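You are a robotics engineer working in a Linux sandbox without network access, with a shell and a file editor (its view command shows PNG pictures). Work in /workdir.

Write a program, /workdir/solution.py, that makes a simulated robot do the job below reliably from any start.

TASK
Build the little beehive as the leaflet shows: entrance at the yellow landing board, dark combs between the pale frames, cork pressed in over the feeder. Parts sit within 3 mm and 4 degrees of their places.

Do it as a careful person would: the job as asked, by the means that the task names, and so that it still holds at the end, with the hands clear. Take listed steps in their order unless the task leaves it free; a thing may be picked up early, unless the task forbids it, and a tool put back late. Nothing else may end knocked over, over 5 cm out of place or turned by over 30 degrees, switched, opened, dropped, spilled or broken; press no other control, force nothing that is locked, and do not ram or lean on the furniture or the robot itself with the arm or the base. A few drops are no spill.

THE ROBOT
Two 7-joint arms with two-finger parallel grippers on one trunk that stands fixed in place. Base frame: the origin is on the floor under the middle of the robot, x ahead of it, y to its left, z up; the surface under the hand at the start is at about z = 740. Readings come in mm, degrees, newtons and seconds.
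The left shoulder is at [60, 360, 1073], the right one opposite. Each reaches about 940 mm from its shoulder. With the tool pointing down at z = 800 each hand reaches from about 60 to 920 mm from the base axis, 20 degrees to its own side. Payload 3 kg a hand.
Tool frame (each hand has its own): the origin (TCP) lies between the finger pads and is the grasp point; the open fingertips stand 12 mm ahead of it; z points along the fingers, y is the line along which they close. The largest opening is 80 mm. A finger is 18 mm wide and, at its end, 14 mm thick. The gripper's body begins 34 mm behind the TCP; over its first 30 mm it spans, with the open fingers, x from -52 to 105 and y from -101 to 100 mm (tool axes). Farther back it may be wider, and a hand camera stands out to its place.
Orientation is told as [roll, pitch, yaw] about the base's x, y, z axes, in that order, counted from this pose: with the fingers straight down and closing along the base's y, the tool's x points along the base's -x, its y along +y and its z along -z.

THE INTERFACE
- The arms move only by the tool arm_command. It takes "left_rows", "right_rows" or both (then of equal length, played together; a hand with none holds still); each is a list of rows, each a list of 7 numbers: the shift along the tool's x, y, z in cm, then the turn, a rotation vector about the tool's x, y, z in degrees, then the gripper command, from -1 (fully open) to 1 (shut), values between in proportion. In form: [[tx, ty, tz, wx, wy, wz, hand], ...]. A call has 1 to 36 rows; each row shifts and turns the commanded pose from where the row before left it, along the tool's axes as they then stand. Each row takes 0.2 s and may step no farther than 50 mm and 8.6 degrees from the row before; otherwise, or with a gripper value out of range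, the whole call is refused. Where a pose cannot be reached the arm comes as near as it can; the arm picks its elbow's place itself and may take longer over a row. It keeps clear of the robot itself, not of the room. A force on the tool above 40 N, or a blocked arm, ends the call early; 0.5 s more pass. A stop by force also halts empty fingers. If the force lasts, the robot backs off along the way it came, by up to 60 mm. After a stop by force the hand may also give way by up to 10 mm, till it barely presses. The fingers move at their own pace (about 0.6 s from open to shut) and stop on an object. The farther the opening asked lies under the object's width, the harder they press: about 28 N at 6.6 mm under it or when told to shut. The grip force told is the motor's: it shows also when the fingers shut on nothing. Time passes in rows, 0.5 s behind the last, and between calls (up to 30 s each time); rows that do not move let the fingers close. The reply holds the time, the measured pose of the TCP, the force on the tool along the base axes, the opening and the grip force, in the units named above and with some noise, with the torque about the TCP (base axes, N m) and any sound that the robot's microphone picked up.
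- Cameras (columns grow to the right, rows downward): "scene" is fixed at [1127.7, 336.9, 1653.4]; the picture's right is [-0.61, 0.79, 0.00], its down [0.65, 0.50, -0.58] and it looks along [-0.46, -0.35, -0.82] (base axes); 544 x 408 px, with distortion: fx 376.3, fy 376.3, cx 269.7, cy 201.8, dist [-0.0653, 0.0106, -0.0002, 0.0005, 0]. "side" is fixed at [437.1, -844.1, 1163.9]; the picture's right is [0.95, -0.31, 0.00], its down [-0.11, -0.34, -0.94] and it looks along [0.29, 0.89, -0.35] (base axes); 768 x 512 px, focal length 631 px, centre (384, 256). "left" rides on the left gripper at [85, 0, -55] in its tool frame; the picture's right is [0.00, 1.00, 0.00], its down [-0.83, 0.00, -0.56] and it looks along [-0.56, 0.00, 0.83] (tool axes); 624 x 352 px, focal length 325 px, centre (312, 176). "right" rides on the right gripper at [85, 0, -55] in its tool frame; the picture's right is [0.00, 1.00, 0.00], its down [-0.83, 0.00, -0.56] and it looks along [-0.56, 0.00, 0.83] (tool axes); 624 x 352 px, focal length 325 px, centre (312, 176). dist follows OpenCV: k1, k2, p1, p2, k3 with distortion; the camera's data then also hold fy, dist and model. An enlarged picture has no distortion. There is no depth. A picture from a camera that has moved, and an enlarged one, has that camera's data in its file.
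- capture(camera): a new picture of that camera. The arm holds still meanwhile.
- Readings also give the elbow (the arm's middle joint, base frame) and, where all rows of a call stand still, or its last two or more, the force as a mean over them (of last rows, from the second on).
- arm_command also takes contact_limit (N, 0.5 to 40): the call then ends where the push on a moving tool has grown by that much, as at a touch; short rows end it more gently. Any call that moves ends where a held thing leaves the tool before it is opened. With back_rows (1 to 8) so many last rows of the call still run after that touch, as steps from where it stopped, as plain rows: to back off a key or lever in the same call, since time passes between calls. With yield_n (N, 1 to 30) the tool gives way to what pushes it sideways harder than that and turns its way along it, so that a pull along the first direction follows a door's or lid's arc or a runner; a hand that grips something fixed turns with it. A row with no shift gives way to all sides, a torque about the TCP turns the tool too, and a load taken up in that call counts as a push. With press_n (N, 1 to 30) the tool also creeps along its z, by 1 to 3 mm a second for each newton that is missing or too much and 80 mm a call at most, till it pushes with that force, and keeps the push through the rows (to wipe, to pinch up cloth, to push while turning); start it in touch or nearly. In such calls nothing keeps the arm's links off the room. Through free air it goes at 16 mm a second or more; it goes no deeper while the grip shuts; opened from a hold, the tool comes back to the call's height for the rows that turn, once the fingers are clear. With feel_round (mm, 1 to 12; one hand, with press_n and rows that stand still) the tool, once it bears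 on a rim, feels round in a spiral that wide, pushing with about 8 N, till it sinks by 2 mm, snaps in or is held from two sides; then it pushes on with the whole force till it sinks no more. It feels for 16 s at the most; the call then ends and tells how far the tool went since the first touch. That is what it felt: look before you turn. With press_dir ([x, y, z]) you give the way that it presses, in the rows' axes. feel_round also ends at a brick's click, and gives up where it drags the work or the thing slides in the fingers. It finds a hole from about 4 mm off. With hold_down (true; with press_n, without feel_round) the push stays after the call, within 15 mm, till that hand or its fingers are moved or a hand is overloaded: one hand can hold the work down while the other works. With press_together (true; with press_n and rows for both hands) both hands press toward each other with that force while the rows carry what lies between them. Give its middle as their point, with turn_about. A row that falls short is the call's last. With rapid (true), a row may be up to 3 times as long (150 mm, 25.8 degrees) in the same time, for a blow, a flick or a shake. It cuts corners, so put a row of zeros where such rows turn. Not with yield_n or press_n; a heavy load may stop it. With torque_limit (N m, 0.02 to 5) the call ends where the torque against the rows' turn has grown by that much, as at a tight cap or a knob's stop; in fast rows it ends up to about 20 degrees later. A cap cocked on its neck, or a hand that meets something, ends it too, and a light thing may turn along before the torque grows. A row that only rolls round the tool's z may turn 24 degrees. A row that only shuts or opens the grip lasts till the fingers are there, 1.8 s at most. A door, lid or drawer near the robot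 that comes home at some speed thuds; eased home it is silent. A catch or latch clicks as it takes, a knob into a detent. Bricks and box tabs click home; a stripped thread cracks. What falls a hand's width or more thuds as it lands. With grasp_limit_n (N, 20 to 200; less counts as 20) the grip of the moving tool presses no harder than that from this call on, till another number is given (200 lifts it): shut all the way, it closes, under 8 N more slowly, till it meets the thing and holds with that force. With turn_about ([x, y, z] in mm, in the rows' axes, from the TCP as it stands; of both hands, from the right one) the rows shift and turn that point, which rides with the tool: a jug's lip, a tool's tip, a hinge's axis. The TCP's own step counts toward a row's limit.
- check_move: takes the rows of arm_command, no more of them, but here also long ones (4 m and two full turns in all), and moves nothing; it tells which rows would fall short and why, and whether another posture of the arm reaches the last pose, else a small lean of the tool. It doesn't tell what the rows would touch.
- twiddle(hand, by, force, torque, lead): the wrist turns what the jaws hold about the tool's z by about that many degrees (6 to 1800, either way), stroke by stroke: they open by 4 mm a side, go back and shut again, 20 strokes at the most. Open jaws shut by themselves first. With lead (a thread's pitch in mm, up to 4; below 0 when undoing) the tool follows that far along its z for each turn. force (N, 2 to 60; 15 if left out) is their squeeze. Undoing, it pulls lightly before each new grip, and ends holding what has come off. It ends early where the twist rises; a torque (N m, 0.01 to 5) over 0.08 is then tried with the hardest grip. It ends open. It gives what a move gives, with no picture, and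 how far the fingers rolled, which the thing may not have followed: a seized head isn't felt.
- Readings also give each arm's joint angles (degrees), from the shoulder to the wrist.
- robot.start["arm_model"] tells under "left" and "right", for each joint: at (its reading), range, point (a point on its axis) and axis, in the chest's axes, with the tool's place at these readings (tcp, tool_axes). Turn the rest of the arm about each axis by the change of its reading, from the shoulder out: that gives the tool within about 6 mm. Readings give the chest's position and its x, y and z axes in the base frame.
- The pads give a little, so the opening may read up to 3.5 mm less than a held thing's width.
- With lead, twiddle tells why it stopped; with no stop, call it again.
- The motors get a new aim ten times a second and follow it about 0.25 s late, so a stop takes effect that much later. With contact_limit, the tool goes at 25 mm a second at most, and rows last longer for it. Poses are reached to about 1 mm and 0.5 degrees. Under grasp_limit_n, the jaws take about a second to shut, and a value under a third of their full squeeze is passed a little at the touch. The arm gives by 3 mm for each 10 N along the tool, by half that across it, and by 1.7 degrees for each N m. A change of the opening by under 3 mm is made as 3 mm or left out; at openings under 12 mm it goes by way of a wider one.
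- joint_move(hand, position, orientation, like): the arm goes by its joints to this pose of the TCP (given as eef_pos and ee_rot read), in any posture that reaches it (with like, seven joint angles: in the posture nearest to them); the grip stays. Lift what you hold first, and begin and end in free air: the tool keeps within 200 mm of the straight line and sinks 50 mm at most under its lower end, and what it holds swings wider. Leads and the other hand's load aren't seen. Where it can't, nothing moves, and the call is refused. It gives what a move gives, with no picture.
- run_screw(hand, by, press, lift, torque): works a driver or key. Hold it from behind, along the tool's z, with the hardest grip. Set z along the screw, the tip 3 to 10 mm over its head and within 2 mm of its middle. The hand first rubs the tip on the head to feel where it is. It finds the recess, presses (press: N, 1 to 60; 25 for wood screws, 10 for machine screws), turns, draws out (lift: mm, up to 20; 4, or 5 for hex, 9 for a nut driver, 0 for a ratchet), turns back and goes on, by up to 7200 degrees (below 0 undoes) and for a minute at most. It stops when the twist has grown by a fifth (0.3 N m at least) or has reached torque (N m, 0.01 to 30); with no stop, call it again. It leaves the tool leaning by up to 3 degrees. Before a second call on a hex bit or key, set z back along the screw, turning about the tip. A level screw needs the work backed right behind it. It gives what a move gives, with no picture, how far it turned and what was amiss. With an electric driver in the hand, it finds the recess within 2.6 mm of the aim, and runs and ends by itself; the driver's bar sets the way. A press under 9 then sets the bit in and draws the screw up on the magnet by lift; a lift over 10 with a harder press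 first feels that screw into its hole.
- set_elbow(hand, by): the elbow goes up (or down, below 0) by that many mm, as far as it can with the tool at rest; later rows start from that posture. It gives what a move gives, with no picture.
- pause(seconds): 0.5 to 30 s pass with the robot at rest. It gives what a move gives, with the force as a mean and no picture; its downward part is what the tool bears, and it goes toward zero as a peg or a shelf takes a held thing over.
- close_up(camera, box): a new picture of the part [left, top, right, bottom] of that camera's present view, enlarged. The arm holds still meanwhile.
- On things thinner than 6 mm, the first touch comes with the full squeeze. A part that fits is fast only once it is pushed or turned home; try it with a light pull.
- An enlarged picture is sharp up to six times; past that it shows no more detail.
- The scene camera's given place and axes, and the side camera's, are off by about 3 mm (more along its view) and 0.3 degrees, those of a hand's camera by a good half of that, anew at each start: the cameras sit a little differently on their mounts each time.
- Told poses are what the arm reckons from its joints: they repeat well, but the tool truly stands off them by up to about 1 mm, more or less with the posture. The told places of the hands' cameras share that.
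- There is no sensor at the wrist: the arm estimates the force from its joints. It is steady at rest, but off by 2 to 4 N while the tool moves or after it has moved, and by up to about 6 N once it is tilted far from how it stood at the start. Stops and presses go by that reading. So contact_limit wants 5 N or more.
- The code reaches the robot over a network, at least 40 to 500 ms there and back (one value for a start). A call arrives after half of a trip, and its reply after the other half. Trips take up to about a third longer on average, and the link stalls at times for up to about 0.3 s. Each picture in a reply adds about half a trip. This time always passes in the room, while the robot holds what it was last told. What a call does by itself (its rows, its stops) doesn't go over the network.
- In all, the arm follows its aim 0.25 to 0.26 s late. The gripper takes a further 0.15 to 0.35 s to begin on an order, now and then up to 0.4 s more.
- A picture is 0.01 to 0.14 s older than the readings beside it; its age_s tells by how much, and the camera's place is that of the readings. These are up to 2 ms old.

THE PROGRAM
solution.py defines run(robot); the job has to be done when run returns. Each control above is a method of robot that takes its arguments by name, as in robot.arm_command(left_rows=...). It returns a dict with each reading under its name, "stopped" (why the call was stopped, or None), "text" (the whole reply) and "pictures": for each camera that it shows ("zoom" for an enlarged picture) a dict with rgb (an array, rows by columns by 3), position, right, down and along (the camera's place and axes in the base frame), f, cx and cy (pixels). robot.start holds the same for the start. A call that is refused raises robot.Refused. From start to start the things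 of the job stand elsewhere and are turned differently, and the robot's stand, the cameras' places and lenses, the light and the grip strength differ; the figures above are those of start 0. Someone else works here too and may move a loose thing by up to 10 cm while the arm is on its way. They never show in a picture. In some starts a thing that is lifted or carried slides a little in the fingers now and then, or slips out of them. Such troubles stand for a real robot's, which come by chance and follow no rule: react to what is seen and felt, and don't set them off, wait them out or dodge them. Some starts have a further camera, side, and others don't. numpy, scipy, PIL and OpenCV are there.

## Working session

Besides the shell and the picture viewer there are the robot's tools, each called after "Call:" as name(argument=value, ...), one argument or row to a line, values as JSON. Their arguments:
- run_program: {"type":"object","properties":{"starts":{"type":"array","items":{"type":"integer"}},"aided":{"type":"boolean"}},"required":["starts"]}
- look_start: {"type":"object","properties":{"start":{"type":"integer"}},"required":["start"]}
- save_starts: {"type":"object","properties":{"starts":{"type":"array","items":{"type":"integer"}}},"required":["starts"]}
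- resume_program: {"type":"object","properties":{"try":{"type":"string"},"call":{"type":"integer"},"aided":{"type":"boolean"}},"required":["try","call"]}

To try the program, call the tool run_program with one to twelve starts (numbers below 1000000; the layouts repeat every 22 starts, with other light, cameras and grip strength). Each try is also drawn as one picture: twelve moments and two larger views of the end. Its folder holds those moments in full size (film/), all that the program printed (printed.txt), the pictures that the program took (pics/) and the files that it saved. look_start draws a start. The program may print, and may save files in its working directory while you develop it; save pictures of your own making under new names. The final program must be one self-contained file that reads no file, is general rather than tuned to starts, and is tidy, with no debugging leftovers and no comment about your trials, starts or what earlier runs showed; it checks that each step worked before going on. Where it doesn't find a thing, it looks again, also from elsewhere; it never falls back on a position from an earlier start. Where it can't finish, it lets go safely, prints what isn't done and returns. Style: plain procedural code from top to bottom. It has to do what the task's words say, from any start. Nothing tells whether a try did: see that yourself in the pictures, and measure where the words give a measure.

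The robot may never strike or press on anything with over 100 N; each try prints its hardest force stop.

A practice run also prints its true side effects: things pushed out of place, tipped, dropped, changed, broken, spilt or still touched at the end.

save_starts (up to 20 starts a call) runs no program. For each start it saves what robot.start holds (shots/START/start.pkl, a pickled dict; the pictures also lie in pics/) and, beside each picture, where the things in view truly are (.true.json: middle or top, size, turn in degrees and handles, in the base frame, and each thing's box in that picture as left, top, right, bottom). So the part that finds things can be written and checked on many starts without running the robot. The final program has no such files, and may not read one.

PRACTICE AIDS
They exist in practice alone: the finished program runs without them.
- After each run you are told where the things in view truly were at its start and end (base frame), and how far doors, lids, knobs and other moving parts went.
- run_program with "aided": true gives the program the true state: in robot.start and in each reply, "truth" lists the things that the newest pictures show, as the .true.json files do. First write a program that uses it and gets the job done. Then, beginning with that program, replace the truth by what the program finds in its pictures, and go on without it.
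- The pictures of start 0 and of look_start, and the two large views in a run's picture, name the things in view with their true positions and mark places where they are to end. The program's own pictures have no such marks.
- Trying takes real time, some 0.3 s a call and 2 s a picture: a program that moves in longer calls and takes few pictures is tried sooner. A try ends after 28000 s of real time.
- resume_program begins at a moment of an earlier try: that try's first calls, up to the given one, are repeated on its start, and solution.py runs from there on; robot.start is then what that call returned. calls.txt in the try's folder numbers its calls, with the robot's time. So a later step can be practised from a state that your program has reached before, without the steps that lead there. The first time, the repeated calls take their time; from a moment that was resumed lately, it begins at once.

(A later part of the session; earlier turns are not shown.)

```bash
cd /workdir && cat src/6_take.py src/7_recover.py
```

```text
# ---------------------------------------------------------------- taking a part

# Where the tool holds each kind of part (y, z in the part's axes), and how wide the part is there.
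HOLDS = {"long wall": (3.5, -20, 16), "entrance wall": (0, -18, 9), "vent wall": (0, -18, 9), "feeder": (0, 3, 23),
         "comb": (0, 3, 16), "pale frame": (0, 3, 16), "cover": (0, 25.5, 26), "cork": (0, 26, 30), "roof": (0, 78, 16)}
ROUND = ("cover", "cork")
PLAY = 16       # how much wider than the part the fingers open to go round it


def grasps(name):
    """The ways to hold a part: tool poses in its axes."""
    y, z, _ = HOLDS[kind(name)]
    return np.array([pose((0, y, z), yaw=yaw) @ DOWN for yaw in range(0, 360, {"cork": 30, "cover": 90}.get(name, 180))])


def choose_grasp(side, name, goals):
    """The grasp that suits the wrist best, both here and at one of the goals."""
    options = []
    for grasp in grasps(name):
        T = places[name] @ grasp
        room = gap(apply(T, hand_points(HOLDS[kind(name)][2] + PLAY)), [name]).min()
        for goal in goals:
            ends = abs(wrist_turn(side, T)), abs(wrist_turn(side, goal @ grasp))
            options.append((max(ends) + 0.2 * min(ends) + 30 * max(0, 4 - room), grasp))
    return min(options, key=lambda option: option[0])[1]


def close_on(robot, side, name, grasp, width):
    """Shuts the fingers, which are round the part, and eases it up. A part that lies askew comes straight as it rises."""
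    hand, T, opening = hands[side], hands[side]["aim"], hands[side]["opening"]
    face = places[name][:3, :3] @ grasp[:3, 1]
    up = (0, 0, 1) - face[2] * face * (abs(face[2]) < 0.6 and name in WALLS + FRAMES)     # as out of a slot
    if not set_opening(robot, side, 0) or not width - 4 < hand["opening"] < opening - 3:
        set_opening(robot, side, opening + 2)
        move(robot, side, T @ shift(z=-40), step=10)
        raise Setback(f"the fingers missed the {name}")
    hand.update({"holds": name, "held": inv(grasp), "taken": inv(grasp), "taken at": T})
    rose = move(robot, side, shift(*28 * up) @ T, step=8, rest=0)
    if rose and hand["opening"] > width + 3:
        rose = move(robot, side, shift(*28 * up + (0, 0, 50)) @ T, step=8, rest=2)
    if not rose or hand["opening"] > width + 4:
        move(robot, side, T, step=6, contact_limit=6)
        let_go(robot, side)
        astray.add(name)
        raise Setback(f"the {name} did not come up straight")


def take(robot, side, name, goals):
    """Picks a waiting part up, so that it can go to one of the goals."""
    width = HOLDS[kind(name)][2]
    hands[side]["grip"] = 1 - (width + PLAY) / 40
    for _ in range(4):
        grasp = choose_grasp(side, name, goals)
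        travel(robot, side, drawn_in(side, raised(places[name] @ grasp, CLEAR_Z)))
        if not see_again(robot, side, name):
            continue
        above = drawn_in(side, shift(z=50) @ places[name] @ grasp, LONGEST + 2)
        if not (move(robot, side, above) and confirm(name, look(robot, side))):
            continue
        level(name)
        T, waited[name] = places[name] @ grasp, places[name]
        if move(robot, side, shift(z=35) @ T, T, step=8, contact_limit=12):
            close_on(robot, side, name, grasp, width)
            return travel(robot, side, drawn_in(side, raised(T, CLEAR_Z)))
        move(robot, side, above)
    astray.add(name)
    raise Setback(f"there is no way to the {name}")


def let_go(robot, side, wider=12):
    hand = hands[side]
    hand["holds"] = None
    set_opening(robot, side, hand["opening"] + wider)
    move(robot, side, hand["aim"] @ shift(z=-30), step=10, rest=0)


def carry(side, T):
    """The tool pose that brings the held part to T."""
    return T @ inv(hands[side]["held"])


def set_aside(robot, side, name, seats=()):
    """Stands a part on a free spot of the table, well in from its near edge."""
    reach = shape_of(name)["bounds"][1]
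    inside = grid(np.linspace(-reach[0], reach[0], 15), np.linspace(-reach[1], reach[1], 11), [8])
    options = []
    for x, y, yaw in grid(np.arange(580, 790, 20), np.arange(200, 680, 20) * SIGN[side], [0, 90, 180, 270]):
        T = pose((x, y, TABLE), yaw=yaw)
        points = apply(T, inside)
        room = min(gap(points, [name]).min(), (points[:, 0] - TABLE_X[0]).min() + 20,
                   (TABLE_Y[1] - abs(points[:, 1])).min() + 40)
        options.append((min(room, 50) - 0.05 * abs(x - 760) - 0.05 * abs(wrap(yaw - heading(places[name]))), T))
    goal = max(options, key=lambda option: option[0])[1]
    if not hands[side]["holds"]:
        take(robot, side, name, [goal])
    travel(robot, side, carry(side, shift(z=25) @ goal))
    move(robot, side, carry(side, shift(z=-1) @ goal), step=3, contact_limit=6)
    let_go(robot, side)
    level(name)


# ---------------------------------------------------------------- getting a fallen part back

def pinch(axis, width, xs, ys, zs):
    """Places where the fingers can close on a part along one of its axes."""
    turn = {"x": pose(yaw=90), "y": np.eye(4), "z": pose(roll=90)}[axis]
    return [(shift(*point) @ turn, width) for point in grid(xs, ys, zs)]


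def frame_pinches(width):
    return pinch("y", width, [-20, 20], [0], [-8, -81]) + pinch("y", width, both(42), [0], [-12, -45, -81])


SHORT_WALL_PINCHES = pinch("y", 9, both(45), [0], [-13, -52, -85]) + pinch("y", 9, [0], [0], [-13, -86])
PINCHES = {"long wall": (pinch("y", 16, [-74, -32, 32, 74], [3.5], [-20]) + pinch("y", 9, [-75, -30, 30, 75], [0], [-91])
                         + pinch("y", 9, both(75), [0], [-55])),
           "entrance wall": SHORT_WALL_PINCHES, "vent wall": SHORT_WALL_PINCHES,
           "feeder": frame_pinches(24), "comb": frame_pinches(15.6), "pale frame": frame_pinches(15.6),
           "cover": (pinch("x", 26, [0], [0], [26]) + pinch("y", 26, [0], [0], [26])
                     + pinch("z", 6, both(97), [-50, 0, 50], [9]) + pinch("z", 6, [-70, 0, 70], both(72), [9])),
           "cork": [(pose((0, 0, 18), yaw=yaw), 30) for yaw in range(0, 180, 15)],
           "roof": pinch("y", 16, [-100, -50, 0, 50, 100], [0], [74])}
TOO_HARD = 300      # the cost above which a way is not tried
EDGE_LINE = TABLE_X[0] + 23     # a flat part whose middle is here can be taken by what overhangs the table

# The fingers may go round a part askew, as it will turn to the pads when they shut. An entry gives the tool's turn,
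# how much wider than the part the fingers open, and a price.
ENTRIES = sorted([(pose(roll=roll, yaw=yaw), share * (PLAY + 0.3 * np.hypot(roll, yaw)), 2.5 * np.hypot(roll, yaw) + 70 * (1 - share))
                  for roll, yaw, share in grid([0, -10, 10, -22, 22, -36, 36], [0, -22, 22], [1, 0.5])], key=lambda entry: entry[2])


def entry_costs(side, name, grasps, width, entry):
    """For each grasp of a part where it lies: what it costs to get there, endlessly much if the hand would meet something."""
    askew, play, price = entry
    tools, points, chart = places[name] @ grasps @ askew, hand_points(width + play), relief([name], 2)
    sound = np.flatnonzero(lean(tools) < 100)
    for ground, back in ((chart, 0), (chart, 20), (chart, 40), (relief([], 2), 60)):
        sound = sound[height_over(ground, apply(tools[sound], points - (0, 0, back))).min(1) > 1]
    around = apply(grasps[sound] @ askew, np.r_[points, points - (0, 0, 15)])
    sound = sound[np.all([(around @ planes[:, :3].T - planes[:, 3]).max(2).min(1) > 1
                          for planes in shape_of(name)["solids"]], axis=0)]
    costs = np.full(len(grasps), np.inf)
    costs[sound] = price + effort(side, tools[sound])
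    return costs


def proper_grasp(side, name, seats):
    """A grasp of the part as it lies with which it can go straight to a seat, its width and the entry, if there is one."""
    slides = np.zeros((1, 3)) if name in ROUND else grid([0, -15, 15, -30, 30], [0], [0, 6] if name in WALLS else [0])
    options, width = (shifts(slides)[:, None] @ grasps(name)).reshape(-1, 4, 4), HOLDS[kind(name)][2]
    costs = np.array([entry_costs(side, name, options, width, entry) for entry in ENTRIES])
    costs += np.repeat(abs(slides) @ (1, 1, 3), len(grasps(name)))
    if seats:
        costs += np.min([effort(side, places["floor"] @ seat @ options) for seat in seats], axis=0)
    entry, best = np.unravel_index(costs.argmin(), costs.shape)
    trace("proper", costs.min(), options[best], *ENTRIES[entry])
    return (options[best], width, ENTRIES[entry]) if costs.min() < TOO_HARD else None


def seize(robot, side, name, grasp, width, entry):
    """Takes a part that lies anyhow, by the given grasp."""
    hand, T = hands[side], places[name] @ grasp @ entry[0]
    hand["failed"].append(T)
    hand["grip"] = 1 - (width + entry[1]) / 40
    reach(robot, side, T @ shift(z=-60), T, drawn_in(side, shift(z=60) @ T))
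    if not move(robot, side, T @ shift(z=-32), step=5, rest=2, contact_limit=8):
        raise Setback(f"the hand met something on its way to the {name}")
    miss = (T @ shift(z=-32) - hand["tool"])[:3, 3]
    if not move(robot, side, shift(*0.7 * miss) @ T, step=3, contact_limit=7):
        short = apart(hand["tool"], T)[0]
        move(robot, side, hand["aim"] @ shift(z=-1 if short < 4 else -50), step=10)
        if short >= 4:
            raise Setback(f"the hand met something at the {name}")
    close_on(robot, side, name, grasp, width)
    rise(robot, side, CLEAR_Z + 40, step=25)
    hand["failed"].pop()


def rests(name):
    """The ways in which a part stands by itself: its pose on the table, and what it costs to go on from there."""
    ups = [((0, 0, 1), 0)]
    if name in WALLS + FRAMES:
        ups += [((way, 0, 0), 90) for way in both(1)]
    if name == "cork":
        ups += [((*way, 0), 90) for way in ring(1, sides=12)]
    return [(stood(name, shift(*-shape_of(name)["bounds"].mean(0)), up), price) for up, price in ups]


def release_for(side, name, grasp, width):
    """The best tool pose at which to stand down a part that is held by the grasp, and its cost."""
    spots = twist(grid(np.arange(580, 820, 25), np.arange(140, 670, 30) * SIGN[side], [0], [0], [0], np.arange(0, 360, 30)))
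    best, charts = (np.inf, None), [relief([name], margin) for margin in (4, 20, 50)]
    for rest, price in rests(name):
        if lean(rest @ grasp) > 95 or price > best[0]:
            continue
        points = apply(spots @ rest, shape_of(name)["points"][::3])
        cramped = [(points[..., 2] - height_over(chart, points) != TABLE).any(1) for chart in charts]
        tools = spots @ rest @ grasp
        hand = np.concatenate([hand_points(width + PLAY) - (0, 0, back) for back in (0, 50)])
        free = np.flatnonzero(~cramped[0] & (points[..., 0].min(1) > TABLE_X[0] + 10))
        free = free[height_over(charts[0], apply(tools[free], hand)).min(1) > 2]
        cost = (price + effort(side, tools[free]) + 25 * np.sum(cramped, axis=0)[free]
                + 0.04 * abs(tools[free, 0, 3] - 690) + 0.2 * np.maximum(0, 200 - abs(tools[free, 1, 3] - middle(name)[1])))
        if cost.min(initial=np.inf) < best[0]:
            best = cost.min(), tools[free][cost.argmin()]
    return best


def makeshift(side, name):
    """A pinch of the part as it lies, its width, the entry and where to stand the part down, if there is such a way."""
    ways = np.array([pose(pitch=pitch) @ pose(yaw=yaw) @ shift(z=-back)
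                     for pitch, yaw, back in grid(np.arange(0, 360, 7.5), (0, 180), (0, 4, 8))])
    standing, best = rests(name), (TOO_HARD, None)
    for entry in ENTRIES:
        options = []
        for place, width in PINCHES[kind(name)]:
            onward = np.min([np.where(lean(rest @ place @ ways) < 95, price + 0.8 * lean(rest @ place @ ways), np.inf)
                             for rest, price in standing], axis=0)
            grasps, onward = place @ ways[onward < np.inf], onward[onward < np.inf]
            prices = entry_costs(side, name, grasps, width, entry) + 4 * norm((grasps - place)[:, :3, 3], axis=1)
            prices += 0.1 * norm(place[:2, 3])
            options += [(prices[k] + onward[k], prices[k], grasps[k], width) for k in np.flatnonzero(prices + onward < best[0])]
        for _, price, grasp, width in sorted(options, key=lambda option: option[0])[:10]:
            cost, release = release_for(side, name, grasp, width)
            if price + cost < best[0]:
                best = price + cost, (grasp, width, entry, release)
        if best[0] < 130 + entry[2]:
            break
    trace("makeshift", best[0], *((best[1][0], *best[1][2], best[1][3]) if best[1] else ()))
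    return best[1]


def stand_down(robot, side, release):
    """Sets the held part on the table with the tool about at release, and lets it go."""
    hands[side]["failed"].append(release)
    reach(robot, side, shift(z=40) @ release, release, release @ shift(z=-50))
    if move(robot, side, shift(z=6) @ release, step=5, rest=0, contact_limit=7):
        move(robot, side, shift(z=-10) @ release, step=1.5, contact_limit=5)
    move(robot, side, shift(z=0.3) @ hands[side]["tool"], rest=2)
    let_go(robot, side, PLAY)
    move(robot, side, hands[side]["aim"] @ shift(z=-25), step=10, rest=0)
    hands[side]["failed"].pop()


def put_away(robot, side):
    """Stands the part that a hand holds on a free spot of the table, or else where it came from."""
    hand = hands[side]
    for tries in range(6):
        if hand["holds"]:
            astray.add(hand["holds"])
            release = release_for(side, hand["holds"], inv(hand["held"]), hand["opening"])[1]
            try:
                stand_down(robot, side, hand["taken at"] if release is None or tries > 3 else release)
            except Setback as setback:
                print(f"Setback: {setback}")
    if hand["holds"]:
        raise GiveUp(f"there is no way to put the {hand['holds']} down")


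def slide_ways(side, name, chart):
    """Ways to slide a part to the table's edge, the best first: rows of motions in the base frame, and their lengths."""
    dice, centre, count = np.random.default_rng(len(hands[side]["failed"])), middle(name), 3000
    ys, leads = grid(np.arange(60, 640, 15) * SIGN[side], (-30, -15, 0, 15, 30)).T
    ends = shifts(np.c_[np.full(len(ys), TABLE_X[0] - 15), ys, np.full(len(ys), TABLE)]) @ turns(np.outer(leads, (0, 0, 1)))
    prices = np.min([effort(side, ends @ pose(pitch=-90) @ pose(yaw=yaw) @ DOWN) for yaw in both(90)], axis=0)
    chosen = dice.choice(np.flatnonzero(prices < np.inf), count)
    turn = wrap(180 + leads[chosen] - direction(places[name][:3, 2]))
    done = turn * np.clip(dice.uniform(-0.5, 2.5, count), 0, 1)
    goals = np.c_[np.full(count, EDGE_LINE - centre[0]), ys[chosen] - centre[1], done]
    vias = goals * dice.random((count, 3)) + dice.normal(size=goals.shape) * (60, 60, 20) * dice.integers(0, 2, (count, 1))
    vias[:count // 5] = goals[:count // 5] / 2
    shares = np.linspace(0, 1, 13)[1:, None]
    ways = np.concatenate([vias[:, None] * shares, vias[:, None] + (goals - vias)[:, None] * shares], 1)
    motions = twist(np.insert(ways, [2, 2, 2], 0, axis=2) + (*centre, 0, 0, 0)) @ shift(*-centre)
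    points = apply(motions @ places[name], shape_of(name)["points"][::7])
    height = height_over(chart, points)
    steps = norm(np.diff(ways, axis=1, prepend=0), axis=2)
    blocked = (height < -3).sum(2) + 0.1 * (points[..., 2] - height > TABLE + 1).sum(2)
    cost = prices[chosen] + 0.7 * abs(turn - done) + (steps * (0.1 + 0.6 * blocked)).sum(1)
    cost[(ways[..., 0] + centre[0]).min(1) < min(EDGE_LINE, centre[0]) - 1] = np.inf
    best = np.argsort(cost)[:60]
    trace("ways", cost[best[0]], goals[best[0]], vias[best[0]], blocked[best[0]])
    return motions[best], steps[best].cumsum(1)


def touches_on(name, opening):
    """Tool poses with both fingertips on the upper face of a wall or frame, and how poor each is."""
    T, bounds = places[name], shape_of(name)["bounds"]
    face = T @ shift(0, np.sign(T[2, 1]) * -bounds[0, 1], bounds[0, 2] / 2)
    x, z, yaw, pitch = grid([0, -12, 12, -35, 35], [0, -12, 12, -30, 30], np.arange(0, 360, 22.5), [0, -20, 20, -38, 38]).T
    touches = (shifts(apply(face, np.c_[x, 0 * x, z])) @ turns(np.outer(yaw, (0, 0, 1))) @ turns(np.outer(pitch, (0, 1, 0)))
               @ DOWN @ shift(z=-12))
    tips = apply(touches, grid([0], both(opening / 2 + 4), [12]))
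    drops = (tips - face[:3, 3]) @ face[:3, 1] / face[2, 1]
    under = apply(inv(face), tips - drops[..., None] * (0, 0, 1))[..., [0, 2]]
    on_face = (abs(under) < (bounds[1, 0] - 10 * (name in FRAMES) - 3, -bounds[0, 2] / 2 - 3)).all((1, 2))
    touches = shifts(np.outer(9 * np.sin(np.radians(abs(pitch))) - drops.min(1), (0, 0, 1))) @ touches
    return touches[on_face], (np.hypot(x, z) + 3 * np.ptp(drops, axis=1) + 0.4 * abs(pitch))[on_face]


def plan_slide(side, name):
    """For a way to the table's edge: the fingers' opening, the tool's poses along its first stretch, and what the part sweeps."""
    chart, slope = relief([name], 4), angle_of(abs(places[name][2, 1]))
    if name not in WALLS + FRAMES or slope > 55:
        return None
    most = 260 if slope < 8 and middle(name)[2] < TABLE + 16 else 70
    starts = {}
    for opening in (80, 30):
        touches, prices = touches_on(name, opening)
        clear = np.flatnonzero(height_over(chart, apply(touches, hand_points(opening))).min(1) > -1)
        prices = prices[clear] + effort(side, touches[clear])
        best = np.argsort(prices)[:min(150, np.sum(prices < TOO_HARD))]
        starts[opening] = touches[clear[best]], prices[best]
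    for motions, lengths in zip(*slide_ways(side, name, chart)):
        count, options = max(1, np.sum(lengths <= most)), []
        for opening, (touches, prices) in starts.items():
            tools = np.r_[[np.eye(4)], motions[:count]][:, None] @ touches
            sound = (stretch(side, tools) < LONGEST - 4) & (abs(wrist_turn(side, tools)) < 155)
            sound &= height_over(chart, apply(tools, hand_points(opening))).min(2) > -1
            sound &= apply(tools, grid([0], both(opening / 2), [12]))[..., 0].min(2) > TABLE_X[0]
            poor = prices + (opening < 80) * (10 + abs(heading(motions[count - 1])))
            options += [(200 * lengths[far - 1] / lengths[count - 1] - poor[k], opening, tools[:far + 1, k])
                        for k, far in enumerate(sound.cumprod(0).sum(0) - 1)
                        if far > 0 and lengths[far - 1] >= min(25, lengths[count - 1])]
        if options:
            return *max(options, key=lambda option: option[0])[1:], apply(motions @ places[name], shape_of(name)["points"])
    return None


def slide(robot, side, name, opening, tools):
    """Presses the open fingertips on a wall or frame and slides it, briskly enough for them not to creep on it."""
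    hand = hands[side]
    trace("slide", opening, tools[0], tools[-1])
    hand["grip"] = 1 - opening / 40
    hand["failed"].append(tools[0])
    reach(robot, side, shift(z=35) @ tools[0], *tools[::-4][::-1])
    move(robot, side, shift(z=4) @ tools[0], step=6, contact_limit=7)
    tools = tools @ inv(tools[0]) @ hand["aim"]
    fine = [T for A, B in zip(tools, tools[1:]) for T in line(A, B, 1, 0.7)]
    path = [tools[0]] * 8
    for T, onward in zip(fine, fine[1:]):
        if max(np.divide(apart(path[-1], onward), (13, 8.4))) > 1 and len(path) < 33:
            path.append(T)
    path += [T] * 2 if len(path) < 33 else path[-1:] * 2
    follow(robot, side, path, press_n=12, press_dir=(-path[0][2, :3]).tolist())
    move(robot, side, shift(z=45) @ hand["aim"], step=10, rest=2)
    hand["aim"], places[name] = hand["tool"], path[-1] @ inv(path[0]) @ places[name]
    hand["failed"].pop()


def plan_nudge(side, name):
    """The tool's pose behind a part and the way to push it, toward where it has the most room."""
    dice, count, chart = np.random.default_rng(len(hands[side]["failed"])), 6000, relief([name], 2)
    points = apply(places[name], shape_of(name)["points"])
    ways = turns(grid([0], [0], direction(places[name][:3, 0]) + np.arange(0, 360, 22.5)))[:, :3, 0]
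    prices = np.array([400 * np.mean([height_over(chart, points + ahead * way) < -3 for ahead in (20, 40)])
                       + 100 * np.mean(height_over(relief([name], 60), points + 40 * way) < -3)
                       + 0.5 * abs(middle(name)[0] + 40 * way[0] - 700) for way in ways])
    chosen = dice.integers(len(ways), size=count)
    ways, tips = ways[chosen], dice.choice(points, count) + dice.uniform((-6, -6, -9), (6, 6, -5), (count, 3))
    tools = (shifts(tips - 25 * ways) @ turns(dice.uniform(-1, 1, (count, 3)) * (35, 35, 0))
             @ turns(dice.uniform(0, 360, (count, 1)) * (0, 0, 1)) @ DOWN @ shift(z=-12))
    prices = prices[chosen] + abs(np.cross(tips - middle(name), ways)[:, 2]) + 0.5 * lean(tools)
    for ground, ahead in ((relief([], 2), 0), (chart, 20), (chart, 40), (chart, 55)):
        prices[height_over(ground, apply(tools, hand_points(0)) + ahead * ways[:, None]).min(1) < 1] = np.inf
    best = np.argsort(prices)[:100]
    prices = prices[best] + effort(side, tools[best])
    trace("nudges", prices.min())
    return (tools[best[prices.argmin()]], ways[best[prices.argmin()]]) if prices.min() < TOO_HARD else None


def nudge(robot, side, T, way):
    """Pushes with the shut fingers from T."""
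    trace("nudge", T, way)
    hands[side]["grip"] = 1.0
    hands[side]["failed"].append(T)
    reach(robot, side, shift(z=40) @ T, T)
    if move(robot, side, T, step=5, contact_limit=7):
        move(robot, side, shift(*55 * way) @ T, step=4, contact_limit=10)
    move(robot, side, shift(*(0, 0, 45) - 4 * way) @ hands[side]["aim"], step=10)


def hindrance(side, name, points, within):
    """The waiting part that comes nearest to the points, if it is within that distance and there is room for it elsewhere."""
    gaps = {other: gap(points, set(places) - {other}).min() for other in PARTS if other not in [name, *built, *astray]}
    for other in sorted(gaps, key=gaps.get):
        if gaps[other] < within and release_for(side, other, grasps(other)[0], HOLDS[kind(other)][2])[0] < TOO_HARD:
            return other
    return None


def shift_about(robot, side, name, tries):
    """Does something toward a proper grasp of a part that offers none."""
    if way := makeshift(side, name):
        seize(robot, side, name, *way[:3])
        return stand_down(robot, side, way[3])
    way = plan_slide(side, name)
    other = hindrance(side, name, *((way[2], 0) if way else (apply(places[name], shape_of(name)["points"]), 45)))
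    trace("hindrance", other)
    if not way and (tries < 2 or not other) and (push := plan_nudge(side, name)):
        nudge(robot, side, *push)
    elif other:
        take(robot, side, other, [places[other]])
        put_away(robot, side)
    elif way:
        slide(robot, side, name, *way[:2])
    else:
        raise GiveUp(f"the {name} lies where it cannot be taken")


def recover(robot, side, name, seats):
    """Gets a part that lies astray into a hand, unless it is in its seat. Gives that hand."""
    if name == "floor":
        raise GiveUp("the floor is not to be found")
    for hand in hands.values():
        hand["failed"] = []
    for tries in range(20):
        try:
            put_away(robot, side)
            rise(robot, side, step=20)
            side = locate(robot, side, name, seats)
            seat = min(seats, key=lambda seat: off_seat(name, seat), default=None)
            if seats and off_seat(name, seat) < 2.5:
                if name != "cork":      # which is still to be pressed
                    built[name] = seat
                break
            if way := proper_grasp(side, name, seats):
                seize(robot, side, name, *way)
                straighten(robot, side)
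                break
            shift_about(robot, side, name, tries)
        except Setback as setback:
            print(f"Setback: {setback}")
    else:
        raise GiveUp(f"the {name} could not be got back")
    astray.discard(name)
    return side


def attempt(robot, step, side, name, seats=()):
    """Does a step with a part, and begins it anew after a setback."""
    for again in range(8):
        try:
            if name in astray:
                side = recover(robot, side, name, seats)
            elif again:
                rise(robot, side, step=12)
            if name not in built:
                step(robot, side, name, seats)
            return
        except Setback as setback:
            print(f"Setback: {setback}")
    raise GiveUp(f"the {name} gave too many setbacks")
```

```bash
cd /workdir && cat src/8_steps.py src/9_dev.py; cat exp/common.py exp/drops.py
```

```text
# ---------------------------------------------------------------- step 1: the floor

def plan_drag(ignore):
    """The floor's poses on a clear way to a place where both hands reach all of it, and the least gap on that way."""
    start = np.r_[places["floor"][:2, 3], heading(places["floor"])]
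    outline = shape_of("floor")["points"]
    outline = outline[outline[:, 2] < 20][::3] * (1, 1, 0) + (0, 0, 15)
    square = 90 * np.sign(start[2])
    shares = np.linspace(0, 1, 13)[1:, None]
    options = []
    for end in grid([645, 665, 685], np.arange(-30, 61, 10), square + np.array([-10, 0, 10])):
        for bend in (1, 0.4, 2.5):
            way = start + (end - start) * shares ** np.array([1, bend, bend])
            poses = twist(np.c_[way[:, :2], np.full(12, TABLE), np.zeros((12, 2)), way[:, 2]])
            room = gap(apply(poses, outline), ["floor", *ignore]).min(1)
            merit = (4 * min(room.min(), 12) + min(room[-1], 35) - 0.15 * abs(end[0] - 665) - 0.15 * abs(end[1] - 10)
                     - 0.3 * abs(end[2] - square + 10) - (bend != 1))
            options.append((merit, poses, room.min()))
    return max(options, key=lambda option: option[0])[1:]


def draw_near(robot, side, name, seats=()):
    """Takes the floor by a post and slides it toward the robot."""
    hand = hands[side]
    hand["grip"] = 1 - 50 / 40
    options = []
    for x, y, yaw, tilt in grid(both(95), both(65), both(90), [0, 10, 20, 30, 40]):
        grasp = pose((x, y, 112), pitch=-tilt, yaw=yaw) @ DOWN
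        T = places[name] @ grasp
        options.append((tilt + max(0, stretch(side, T @ shift(z=-70)) - 690) * 3 + abs(wrist_turn(side, T)) * 0.2
                        + 0.05 * norm(T[:3, 3] - shoulder(side)), grasp))
    grasp = min(options, key=lambda option: option[0])[1]
    travel(robot, side, drawn_in(side, places[name] @ grasp @ shift(z=-140)))
    if not (see_again(robot, side, name) and move(robot, side, places[name] @ grasp @ shift(z=-50))
            and confirm(name, look(robot, side))):
        raise Setback("the floor is not where it was")
    level(name)
    way = plan_drag([])[0]
    there = move(robot, side, places[name] @ grasp, step=8, contact_limit=12)
    try:
        if there and set_opening(robot, side, 0) and abs(hand["opening"] - 24) < 4:
            hand.update(holds=name, held=inv(grasp))
            move(robot, side, *(way @ grasp), step=9)
    finally:
        hand["holds"] = None
        astray.discard(name)
        set_opening(robot, side, 50)
        move(robot, side, hand["aim"] @ shift(z=-50), step=15)
        level(name)
    if apart(places[name], way[-1])[0] > 15:
        raise Setback("the floor did not come along")


def prepare_floor(robot):
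    calibrate(robot, "left", "cover", (-140, -60, 30))
    travel(robot, "left", viewpoint("left", middle("cork"), 270, -30))
    if not confirm("cork", look(robot, "left")):
        stand_back(robot, OTHER[locate(robot, "left", "cork")])
    attempt(robot, set_aside, "left", "cover")
    if plan_drag([])[1] < 6 and plan_drag(["cork"])[1] > plan_drag([])[1]:
        attempt(robot, set_aside, "left", "cork")
    attempt(robot, draw_near, "left", "floor")
    calibrate(robot, "left", "floor", (60, 0, -70, -140))
    stand_back(robot, "left")
    calibrate(robot, "right", "floor", (-140, -70, 60, 0))


# ---------------------------------------------------------------- watching the hive

IN_HAND = np.array([10, 0.4, 10, 0.15, 8, 0.4])     # a flat part, which may slide between the pads
BY_KNOB = np.array([3, 3, 5, 4, 4, 3])


def watch(robot, side, yaw, slant):
    """Sends the other hand to where its camera sees the hive and what this hand holds over it."""
    hands[OTHER[side]]["grip"] = -1.0
    goal = viewpoint(OTHER[side], apply(places["floor"], (0, 0, 150)), 500, yaw * SIGN[side], slant)
    if apart(goal, hands[OTHER[side]]["aim"])[0] > 30:
        travel(robot, OTHER[side], goal, TABLE + 340)


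def measure(robot, side, name, likely, doubt, others):
    """Measures the hive, and a part in or over it, in pictures of both hands. Tells whether the part was seen.

    likely() gives the part's likeliest pose and others() those that it may have gone to, once the hive is measured.
    """
    corners = np.r_[apply(places["floor"], grid(both(107), both(77), [70, 125])),
                    apply(places[name], grid(*shape_of(name)["bounds"].T))]
    views = [look(robot, side), look_closely(robot, OTHER[side], corners)]
    eye_doubts = {side: EYE_DOUBT, OTHER[side]: 2 * EYE_DOUBT}
    if not see_hive(views[1]):
        found = find_hive(look(robot, OTHER[side]))
        raise Setback("the hive has moved" if found else "the hive is not to be seen")
    level("floor")
    floor = places["floor"]
    move_hive(*fit_together(views, [("floor", floor, HIVE, floor)], (5, 4, 3, 2), eye_doubts))
    T, share = track(name, likely(), views, doubt, others(), places[name])
    if share > 0.4:
        hive, T = fit_together(views, [("floor", floor, HIVE, places["floor"]), (name, likely(), doubt, T)],
                               (3, 2, 1.5), eye_doubts)
        move_hive(hive)
        places[name] = T
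    trace("measure", name, untwist(inv(likely()) @ T), share, "each", [edge_share(n, U, [v]) for n, U in ((name, T), ("floor", places["floor"])) for v in views], places["floor"])
    return share > 0.4


def see_held(robot, side):
    """Measures how the part sits in the fingers, where it may have slid or swung."""
    hand = hands[side]
    name = hand["holds"]
    if kind(name) == "long wall" and hand["opening"] < 12:      # the pads have left the rail
        hand["taken"][1, 3] = 0
    slides = grid(np.arange(-12, 13, 1.5), [0], np.arange(-6, 27, 1.5), [0], np.arange(-24, 25, 1.5), [0])
    if not measure(robot, side, name, lambda: hand["tool"] @ hand["taken"], BY_KNOB if name in ROUND else IN_HAND,
                   lambda: hand["tool"] @ twist(slides) @ hand["taken"]):
        raise Setback(f"no clear view of the {name} in the hand")
    hand["held"] = inv(hand["tool"]) @ places[name]


def hover(robot, side, seat, height):
    """Brings the held part over its seat, and measures both the hive and how the part sits in the fingers."""
    for up in (height + 25, height):
        travel(robot, side, carry(side, places["floor"] @ shift(z=up) @ seat), CLEAR_Z + 20 if up > height else TABLE)
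        see_held(robot, side)


def check_seat(robot, side, name, seat):
    """Looks whether a part that has been let go sits in its place."""
    astray.add(name)
    travel(robot, side, raised(hands[side]["aim"], CLEAR_Z + 30))
    places[name] = places["floor"] @ seat
    jams = grid([0], [0], np.arange(0, 100, 1.5), [0], np.arange(-9, 9.1, 1.5), [0])
    seen = measure(robot, side, name, lambda: places["floor"] @ seat, np.array([5, 5, 20, 0.7, 5, 3]),
                   lambda: places["floor"] @ seat @ twist(jams))
    trace("seat", name, off_seat(name, seat))
    if not seen or off_seat(name, seat) > 3.5:
        raise Setback(f"the {name} does not sit in its place")
    astray.discard(name)
    built[name] = seat


def settle(robot, side, T, tip):
    """Brings the held part to T, closely at its point tip."""
    hand = hands[side]
    move(robot, side, carry(side, T), step=12, rest=2)
    for _ in range(3):
        miss = apply(T, tip) - apply(places[hand["holds"]], tip)
        if norm(miss) < 0.6:
            break
        move(robot, side, shift(*0.8 * miss) @ hand["aim"], rest=2)


def bring(robot, side, name, seats):
    """Sees to it that the hand holds the part, and gives the seat that suits the wrist best."""
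    if not hands[side]["holds"]:
        take(robot, side, name, [places["floor"] @ seat for seat in seats])
    return min(seats, key=lambda seat: abs(wrist_turn(side, carry(side, places["floor"] @ seat))))


# ---------------------------------------------------------------- steps 2 to 7: walls and frames

def ease_in(robot, side, mouth, corner, stages, **options):
    """Works the held part into its opening by way of one lower corner. Tells whether it met no stop.

    With the part at mouth, that corner is level with the rim. A stage gives the corner's offsets toward its
    own end, toward its own face and upward, and the part's tilts toward that end and that face.
    """
    end, face = np.sign(corner[:2])

    def at(along, across, up, tip, tilt):
        return mouth @ pose(corner + (end * along, face * across, up), -face * tilt, end * tip) @ shift(*-corner)

    settle(robot, side, at(*stages[0]), corner)
    error = shift(*(hands[side]["aim"] - carry(side, at(*stages[0])))[:3, 3] * 0.5)
    path = []
    for a, b in zip(np.array(stages[:-1], float), np.array(stages[1:], float)):
        count = int(np.ceil(abs((b - a) / (1, 1, 1.2, 0.6, 3)).max()))
        path += [error @ carry(side, at(*a + (b - a) * (k + 1) / count)) for k in range(count)]
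        path += path[-1:]
    return follow(robot, side, path, **options)


def toward_shoulder(side, T):
    """The sign of a part's face that looks toward the shoulder."""
    return np.sign(T[:3, 1] @ (shoulder(side) - T[:3, 3]))


def fit_wall(robot, side, name, seats):
    watch(robot, side, 25 if name in LONG_WALLS else 60, 60)
    seat = bring(robot, side, name, seats)
    hover(robot, side, seat, 120)
    mouth = places["floor"] @ shift(z=105) @ seat
    corner = np.array([shape_of(name)["bounds"][1, 0], 4.5 * toward_shoulder(side, mouth), -105])
    tip = np.degrees(3 / corner[0])
    if not ease_in(robot, side, mouth, corner,
                   [(-2, -2, 4, tip, 25), (-2, -2, -2, tip, 25), (1.5, -2, -2, tip, 25), (1.2, -2, -2, 0, 25),
                    (1.0, 0.6, -2, 0, 25), (0.8, 1, -3, 0, 10), (0.5, 0.8, -6, 0, 0), (0.2, 0.3, -14, 0, 0)],
                   contact_limit=10):
        raise Setback(f"the {name} met a post")
    see_held(robot, side)
    miss = untwist(inv(seat) @ in_hive(name))
    trace("entered", miss)
    if miss[2] > 96 or abs(miss[:2]).max() > 5:
        raise Setback(f"the {name} missed its grooves")
    move(robot, side, shift(z=-miss[2]) @ hands[side]["aim"], step=5, contact_limit=10)
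    trace("down", untwist(inv(seat) @ in_hive(name)))
    if in_hive(name)[2, 3] > seat[2, 3] + 25:
        raise Setback(f"the {name} jammed in its grooves")
    let_go(robot, side)
    check_seat(robot, side, name, seat)


def fit_frame(robot, side, name, seats):
    watch(robot, side, 70, 52)
    seat = bring(robot, side, name, seats)
    hover(robot, side, seat, 112)
    if not move(robot, side, carry(side, places["floor"] @ shift(z=29) @ seat), step=5, contact_limit=8):
        raise Setback(f"the {name} met something in the hive")
    see_held(robot, side)
    inward = -np.sign(seat[0, 3] * seat[0, 1]) * (name == "feeder")
    across = 1.2 * abs(inward)
    ease_in(robot, side, places["floor"] @ shift(z=19) @ seat, np.array([60.5, 1e-3 * (inward or 1), -10]),
            [(-1.5, across, 4, 2.5, 0), (-1.5, across, -2.5, 2.5, 0), (0.8, across, -2.5, 2.5, 0),
             (0.8, across, -3.5, 0, 0), (0.2, across, -9, 0, 0)], contact_limit=8)
    see_held(robot, side)
    miss = untwist(inv(seat) @ in_hive(name))
    trace("entered", miss)
    if miss[2] > 14 or abs(miss[:2]).max() > 5 or abs(miss[4]) > 3:
        raise Setback(f"the {name} did not go between the walls")
    let_go(robot, side, 4.5)
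    check_seat(robot, side, name, seat)


# ---------------------------------------------------------------- steps 8 to 10: cover, cork and roof

def fit_lid(robot, side, name, seats):
    height = {"cover": 6, "roof": 18}[name]     # how far the lid goes down into or over the hive
    watch(robot, side, 50, 58)
    seat = bring(robot, side, name, seats)
    hover(robot, side, seat, height + 10)
    settle(robot, side, places["floor"] @ shift(z=height + 3) @ seat, np.zeros(3))
    move(robot, side, shift(z=-height - 4) @ hands[side]["aim"], step=1.5, contact_limit=7)
    trace("down", untwist(inv(seat) @ in_hive(name)))
    if in_hive(name)[2, 3] > seat[2, 3] + 4:
        raise Setback(f"the {name} did not go down")
    let_go(robot, side)
    check_seat(robot, side, name, seat)


def press_home(robot, side, T):
    """Presses with shut fingers at T, harder and harder. Tells whether something snapped in."""
    move(robot, side, shift(z=6) @ T, step=10)
    for depth in range(6, 34, 3):
        went = move(robot, side, shift(z=-depth) @ T, step=1, rest=3)
        snapped = "snap" in hands[side]["heard"]
        if snapped or not went:
            break
    move(robot, side, shift(z=30) @ T, step=10)
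    return snapped


def set_cork_in(robot, side, name, seats):
    hand = hands[side]
    watch(robot, side, 50, 58)
    seat = bring(robot, side, name, seats)
    travel(robot, side, pose(apply(places["floor"] @ seat, (0, 0, 95)), yaw=-45 * SIGN[side]) @ DOWN)
    for up in (23, 8):
        see_held(robot, side)
        hole = apply(fit("cover", places["cover"], [look(robot, side)], HIVE)[0], (64, 0, 12))
        move(robot, side, shift(*hole + (0, 0, up) - places[name][:3, 3]) @ hand["aim"], rest=2)
    settle(robot, side, shift(*hole + (0, 0, 2) - places[name][:3, 3]) @ places[name], np.zeros(3))
    move(robot, side, shift(z=-14) @ hand["aim"], step=1, contact_limit=8)
    trace("cork", places[name][:3, 3] - hole, hand["force"])
    if places[name][2, 3] > hole[2] - 5:
        raise Setback("the cork missed its hole")
    let_go(robot, side)
    places[name] = shift(*hole - (0, 0, 11))


def fit_cork(robot, side, name, seats):
    if hands[side]["holds"] or off_seat(name, seats[0]) > 5:
        set_cork_in(robot, side, name, seats)
    astray.add(name)
    yaw, hole = -45 * SIGN[side], apply(places[name], (0, 0, 11))
    on_top = pose(hole + (0, 0, 26.5), yaw=yaw) @ DOWN
    set_opening(robot, side, 0)
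    travel(robot, side, shift(z=20) @ on_top)
    if not press_home(robot, side, on_top) and not press_home(robot, side, on_top):
        print("The cork has had the hardest push, but was not heard to snap in.")
    set_opening(robot, side, 60)
    travel(robot, side, viewpoint(side, hole, 200, yaw, 55))
    places[name], share = fit(name, places["floor"] @ seats[0], [look(robot, side)], np.array([3, 3, 5, 1, 1, 0.01]))
    trace("seat", name, off_seat(name, seats[0]), share)
    if share < SURE or off_seat(name, seats[0]) > 3:
        raise Setback("the cork does not sit in its hole")
    astray.discard(name)
    built[name] = seats[0]


# ---------------------------------------------------------------- the whole job

def steps():
    """The leaflet's steps from the second on: how, with which hand, which part, and its seats in the floor's axes."""
    walls = sorted(LONG_WALLS, key=lambda name: places[name][0, 3])
    grooves = sorted([pose((0, -66, 125)), pose((0, 66, 125), yaw=180)], key=lambda seat: (places["floor"] @ seat)[0, 3])
    return [*((fit_wall, "left", name, [seat]) for name, seat in zip(walls, grooves)),
            *((fit_wall, "left", name, [pose((x, 0, 125), yaw=yaw) for yaw in both(90)])
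              for name, x in (("entrance wall", -96), ("vent wall", 96))),
            *((fit_frame, "right", name, [pose((x, 0, 116), yaw=yaw) for yaw in both(90)])
              for name, x in zip(FRAMES, (64, 0, -32, 32, -64))),
            (fit_lid, "left", "cover", [pose((0, 0, 119))]),
            (fit_cork, "left", "cork", [pose((64, 0, 120), yaw=yaw) for yaw in range(0, 360, 30)]),
            (fit_lid, "right", "roof", [pose((0, 0, 113), yaw=yaw) for yaw in (0, 180)])]


def build(robot):
    stand_back(robot, "left")
    survey(robot, "right", ["roof"] + FRAMES)
    stand_back(robot, "right")
    survey(robot, "left", ["cover", "floor"] + WALLS + ["cork"])
    note_stand("frame stand", FRAMES)
    note_stand("wall stand", WALLS)
    prepare_floor(robot)
    for step in steps():
        attempt(robot, *step)


def run(robot):
    for side in SIGN:
        hands[side] = {"mount": np.zeros(6), "gain": np.ones(3), "calibrated": False, "grip": -1.0, "holds": None, "failed": [],
                       "arm": arm_of(robot.start, side)}
    note(robot.start)
    for hand in hands.values():
        hand["aim"] = hand["tool"]
    try:
        build(robot)
    except (GiveUp, Setback, robot.Refused) as trouble:
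        print(f"Stopped: {trouble}")
    for side in SIGN:
        try:
            put_away(robot, side)
            stand_back(robot, side)
        except (GiveUp, Setback, robot.Refused) as trouble:
            print(f"The {side} arm is not back: {trouble}")
    undone = [name for name in PARTS if name not in built]
    print("Not fitted: " + ", ".join(undone) if undone else "The hive is built.")


CALLS = [0]
HOOK = [None]
INJECT = {}     # dev only: part -> number of carried rows after which the fingers are opened, to practise recovery
SNAPS = {}


def trace(tag, *args):
    def show(a):
        if isinstance(a, np.ndarray) and a.shape == (4, 4):
            return str(np.r_[a[:3, 3], Rotation.from_matrix(a[:3, :3]).as_euler("xyz", degrees=True)].round(1))
        if isinstance(a, list) and a and isinstance(a[0], dict):
            return ""
        if isinstance(a, (np.ndarray, list)):
            return str(np.round(a, 2))
        return f"{a:.2f}" if isinstance(a, (float, np.floating)) else str(a)
    import warnings
    warnings.simplefilter("ignore")
    np.set_printoptions(suppress=True, linewidth=200)
    if tag == "follow":
        side, reply, n = args
        h = hands[side]
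        sound = [l for l in reply["text"].split("\n") if any(k in l for k in ("sound", "heard", "thud", "click", "microphone"))]
        print(f"  #{CALLS[0]} t{reply['time']} {side[0]} n{n}", show(h["tool"] @ DOWN), "err", untwist(inv(h["aim"]) @ h["tool"]).round(1),
              "F", h["force"], "w", h["opening"], (reply["stopped"] or "")[:80], *sound)
    else:
        print(f"#{CALLS[0]}", tag, *map(show, args))
    if tag == "locate":
        import copy
        SNAPS[("locate", CALLS[0])] = (args[0], args[1], args[2], snapshot())
    if HOOK[0]:
        HOOK[0](tag, args)


def snapshot():
    import copy
    return copy.deepcopy({"places": places, "hands": hands, "built": built, "astray": astray, "waited": waited})


_recover, _attempt = recover, attempt


def recover(robot, side, name, seats):
    print(f"#{CALLS[0]} RECOVER {name}")
    SNAPS[("recover", CALLS[0])] = (side, name, seats, snapshot())
    return _recover(robot, side, name, seats)


def attempt(robot, step, side, name, seats=()):
    print(f"#{CALLS[0]} STEP {name}")
    SNAPS[("step", CALLS[0])] = (side, name, seats, snapshot())
    return _attempt(robot, step, side, name, seats)


class Counted:
    def __init__(self, robot):
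        self.robot, self.log = robot, []

    def raw(self, name, kw):
        try:
            r = getattr(self.robot, name)(**kw)
        except self.robot.Refused as e:
            self.log.append((name, {"refused": str(e), "pictures": {}}))
            CALLS[0] += 1
            raise
        CALLS[0] += 1
        self.log.append((name, {**r, "pictures": {k: {q: v for q, v in p.items() if q != "rgb"} for k, p in r.get("pictures", {}).items()}}))
        return r

    def __getattr__(self, name):
        if name in ("start", "Refused"):
            return getattr(self.robot, name)

        def call(**kw):
            for side, hand in hands.items():
                rows = kw.get(side + "_rows")
                if name == "arm_command" and rows and hand["holds"] in INJECT:
                    left = INJECT[hand["holds"]]
                    INJECT[hand["holds"]] -= len(rows)
                    if left < len(rows):
                        del INJECT[hand["holds"]]
                        rows = (rows + [[0.0] * 7] * 4)[:min(left + 4, 36)]
                        rows = [r[:6] + [1.0 if k < left else 1 - (hand["opening"] + 24) / 40] for k, r in enumerate(rows)]
                        print(f"#{CALLS[0]} INJECT {hand['holds']}")
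                        self.raw(name, {side + "_rows": rows})
                        return {**self.raw(name, {side + "_rows": [[0.0] * 6 + [1.0]]}), "stopped": "injected"}
            return self.raw(name, kw)
        return call


_run = run


def run(robot):
    import pickle
    counted = Counted(robot)
    try:
        _run(counted)
    except Exception:
        import traceback
        print(traceback.format_exc())
    print(" " * 2400)
    if not getattr(robot, "__dict__", {}).get("replay"):
        pickle.dump(({k: v for k, v in robot.start.items() if k != "pictures"}, counted.log), open("replies.pkl", "wb"))
        pickle.dump(SNAPS, open("snaps.pkl", "wb"))
def begin(robot):
    for side in SIGN:
        hands[side] = {"mount": np.zeros(6), "gain": np.ones(3), "calibrated": True, "failed": [], "grip": -1.0, "holds": None,
                       "arm": arm_of(__import__("pickle").load(open("/workdir/runs/032_start68/replies.pkl", "rb"))[0], side)}
    note(robot.start)
    for side, hand in hands.items():
        hand["aim"] = hand["tool"]
        hand["grip"] = float(np.clip(1 - hand["opening"] / 40, -1, 1))


def truth(robot, name, cam="scene"):
    r = robot.capture(camera=cam)
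    t = r["truth"]
    t = t["things"] if isinstance(t, dict) else t
    out = [x for x in t if x["name"] == name]
    print("TRUTH", [{k: v for k, v in x.items() if k != "box"} for x in out])
    return out[0] if out else None
_whole = _run


def _run(robot):
    dice = np.random.default_rng(int(robot.start["pictures"]["scene"]["rgb"].astype(int).sum()))
    for group in (WALLS, FRAMES, ["cover", "cork", "roof"]):
        INJECT[group[dice.integers(len(group))]] = int(dice.integers(9, 26))
    print("PLAN", INJECT)
    _whole(robot)
```

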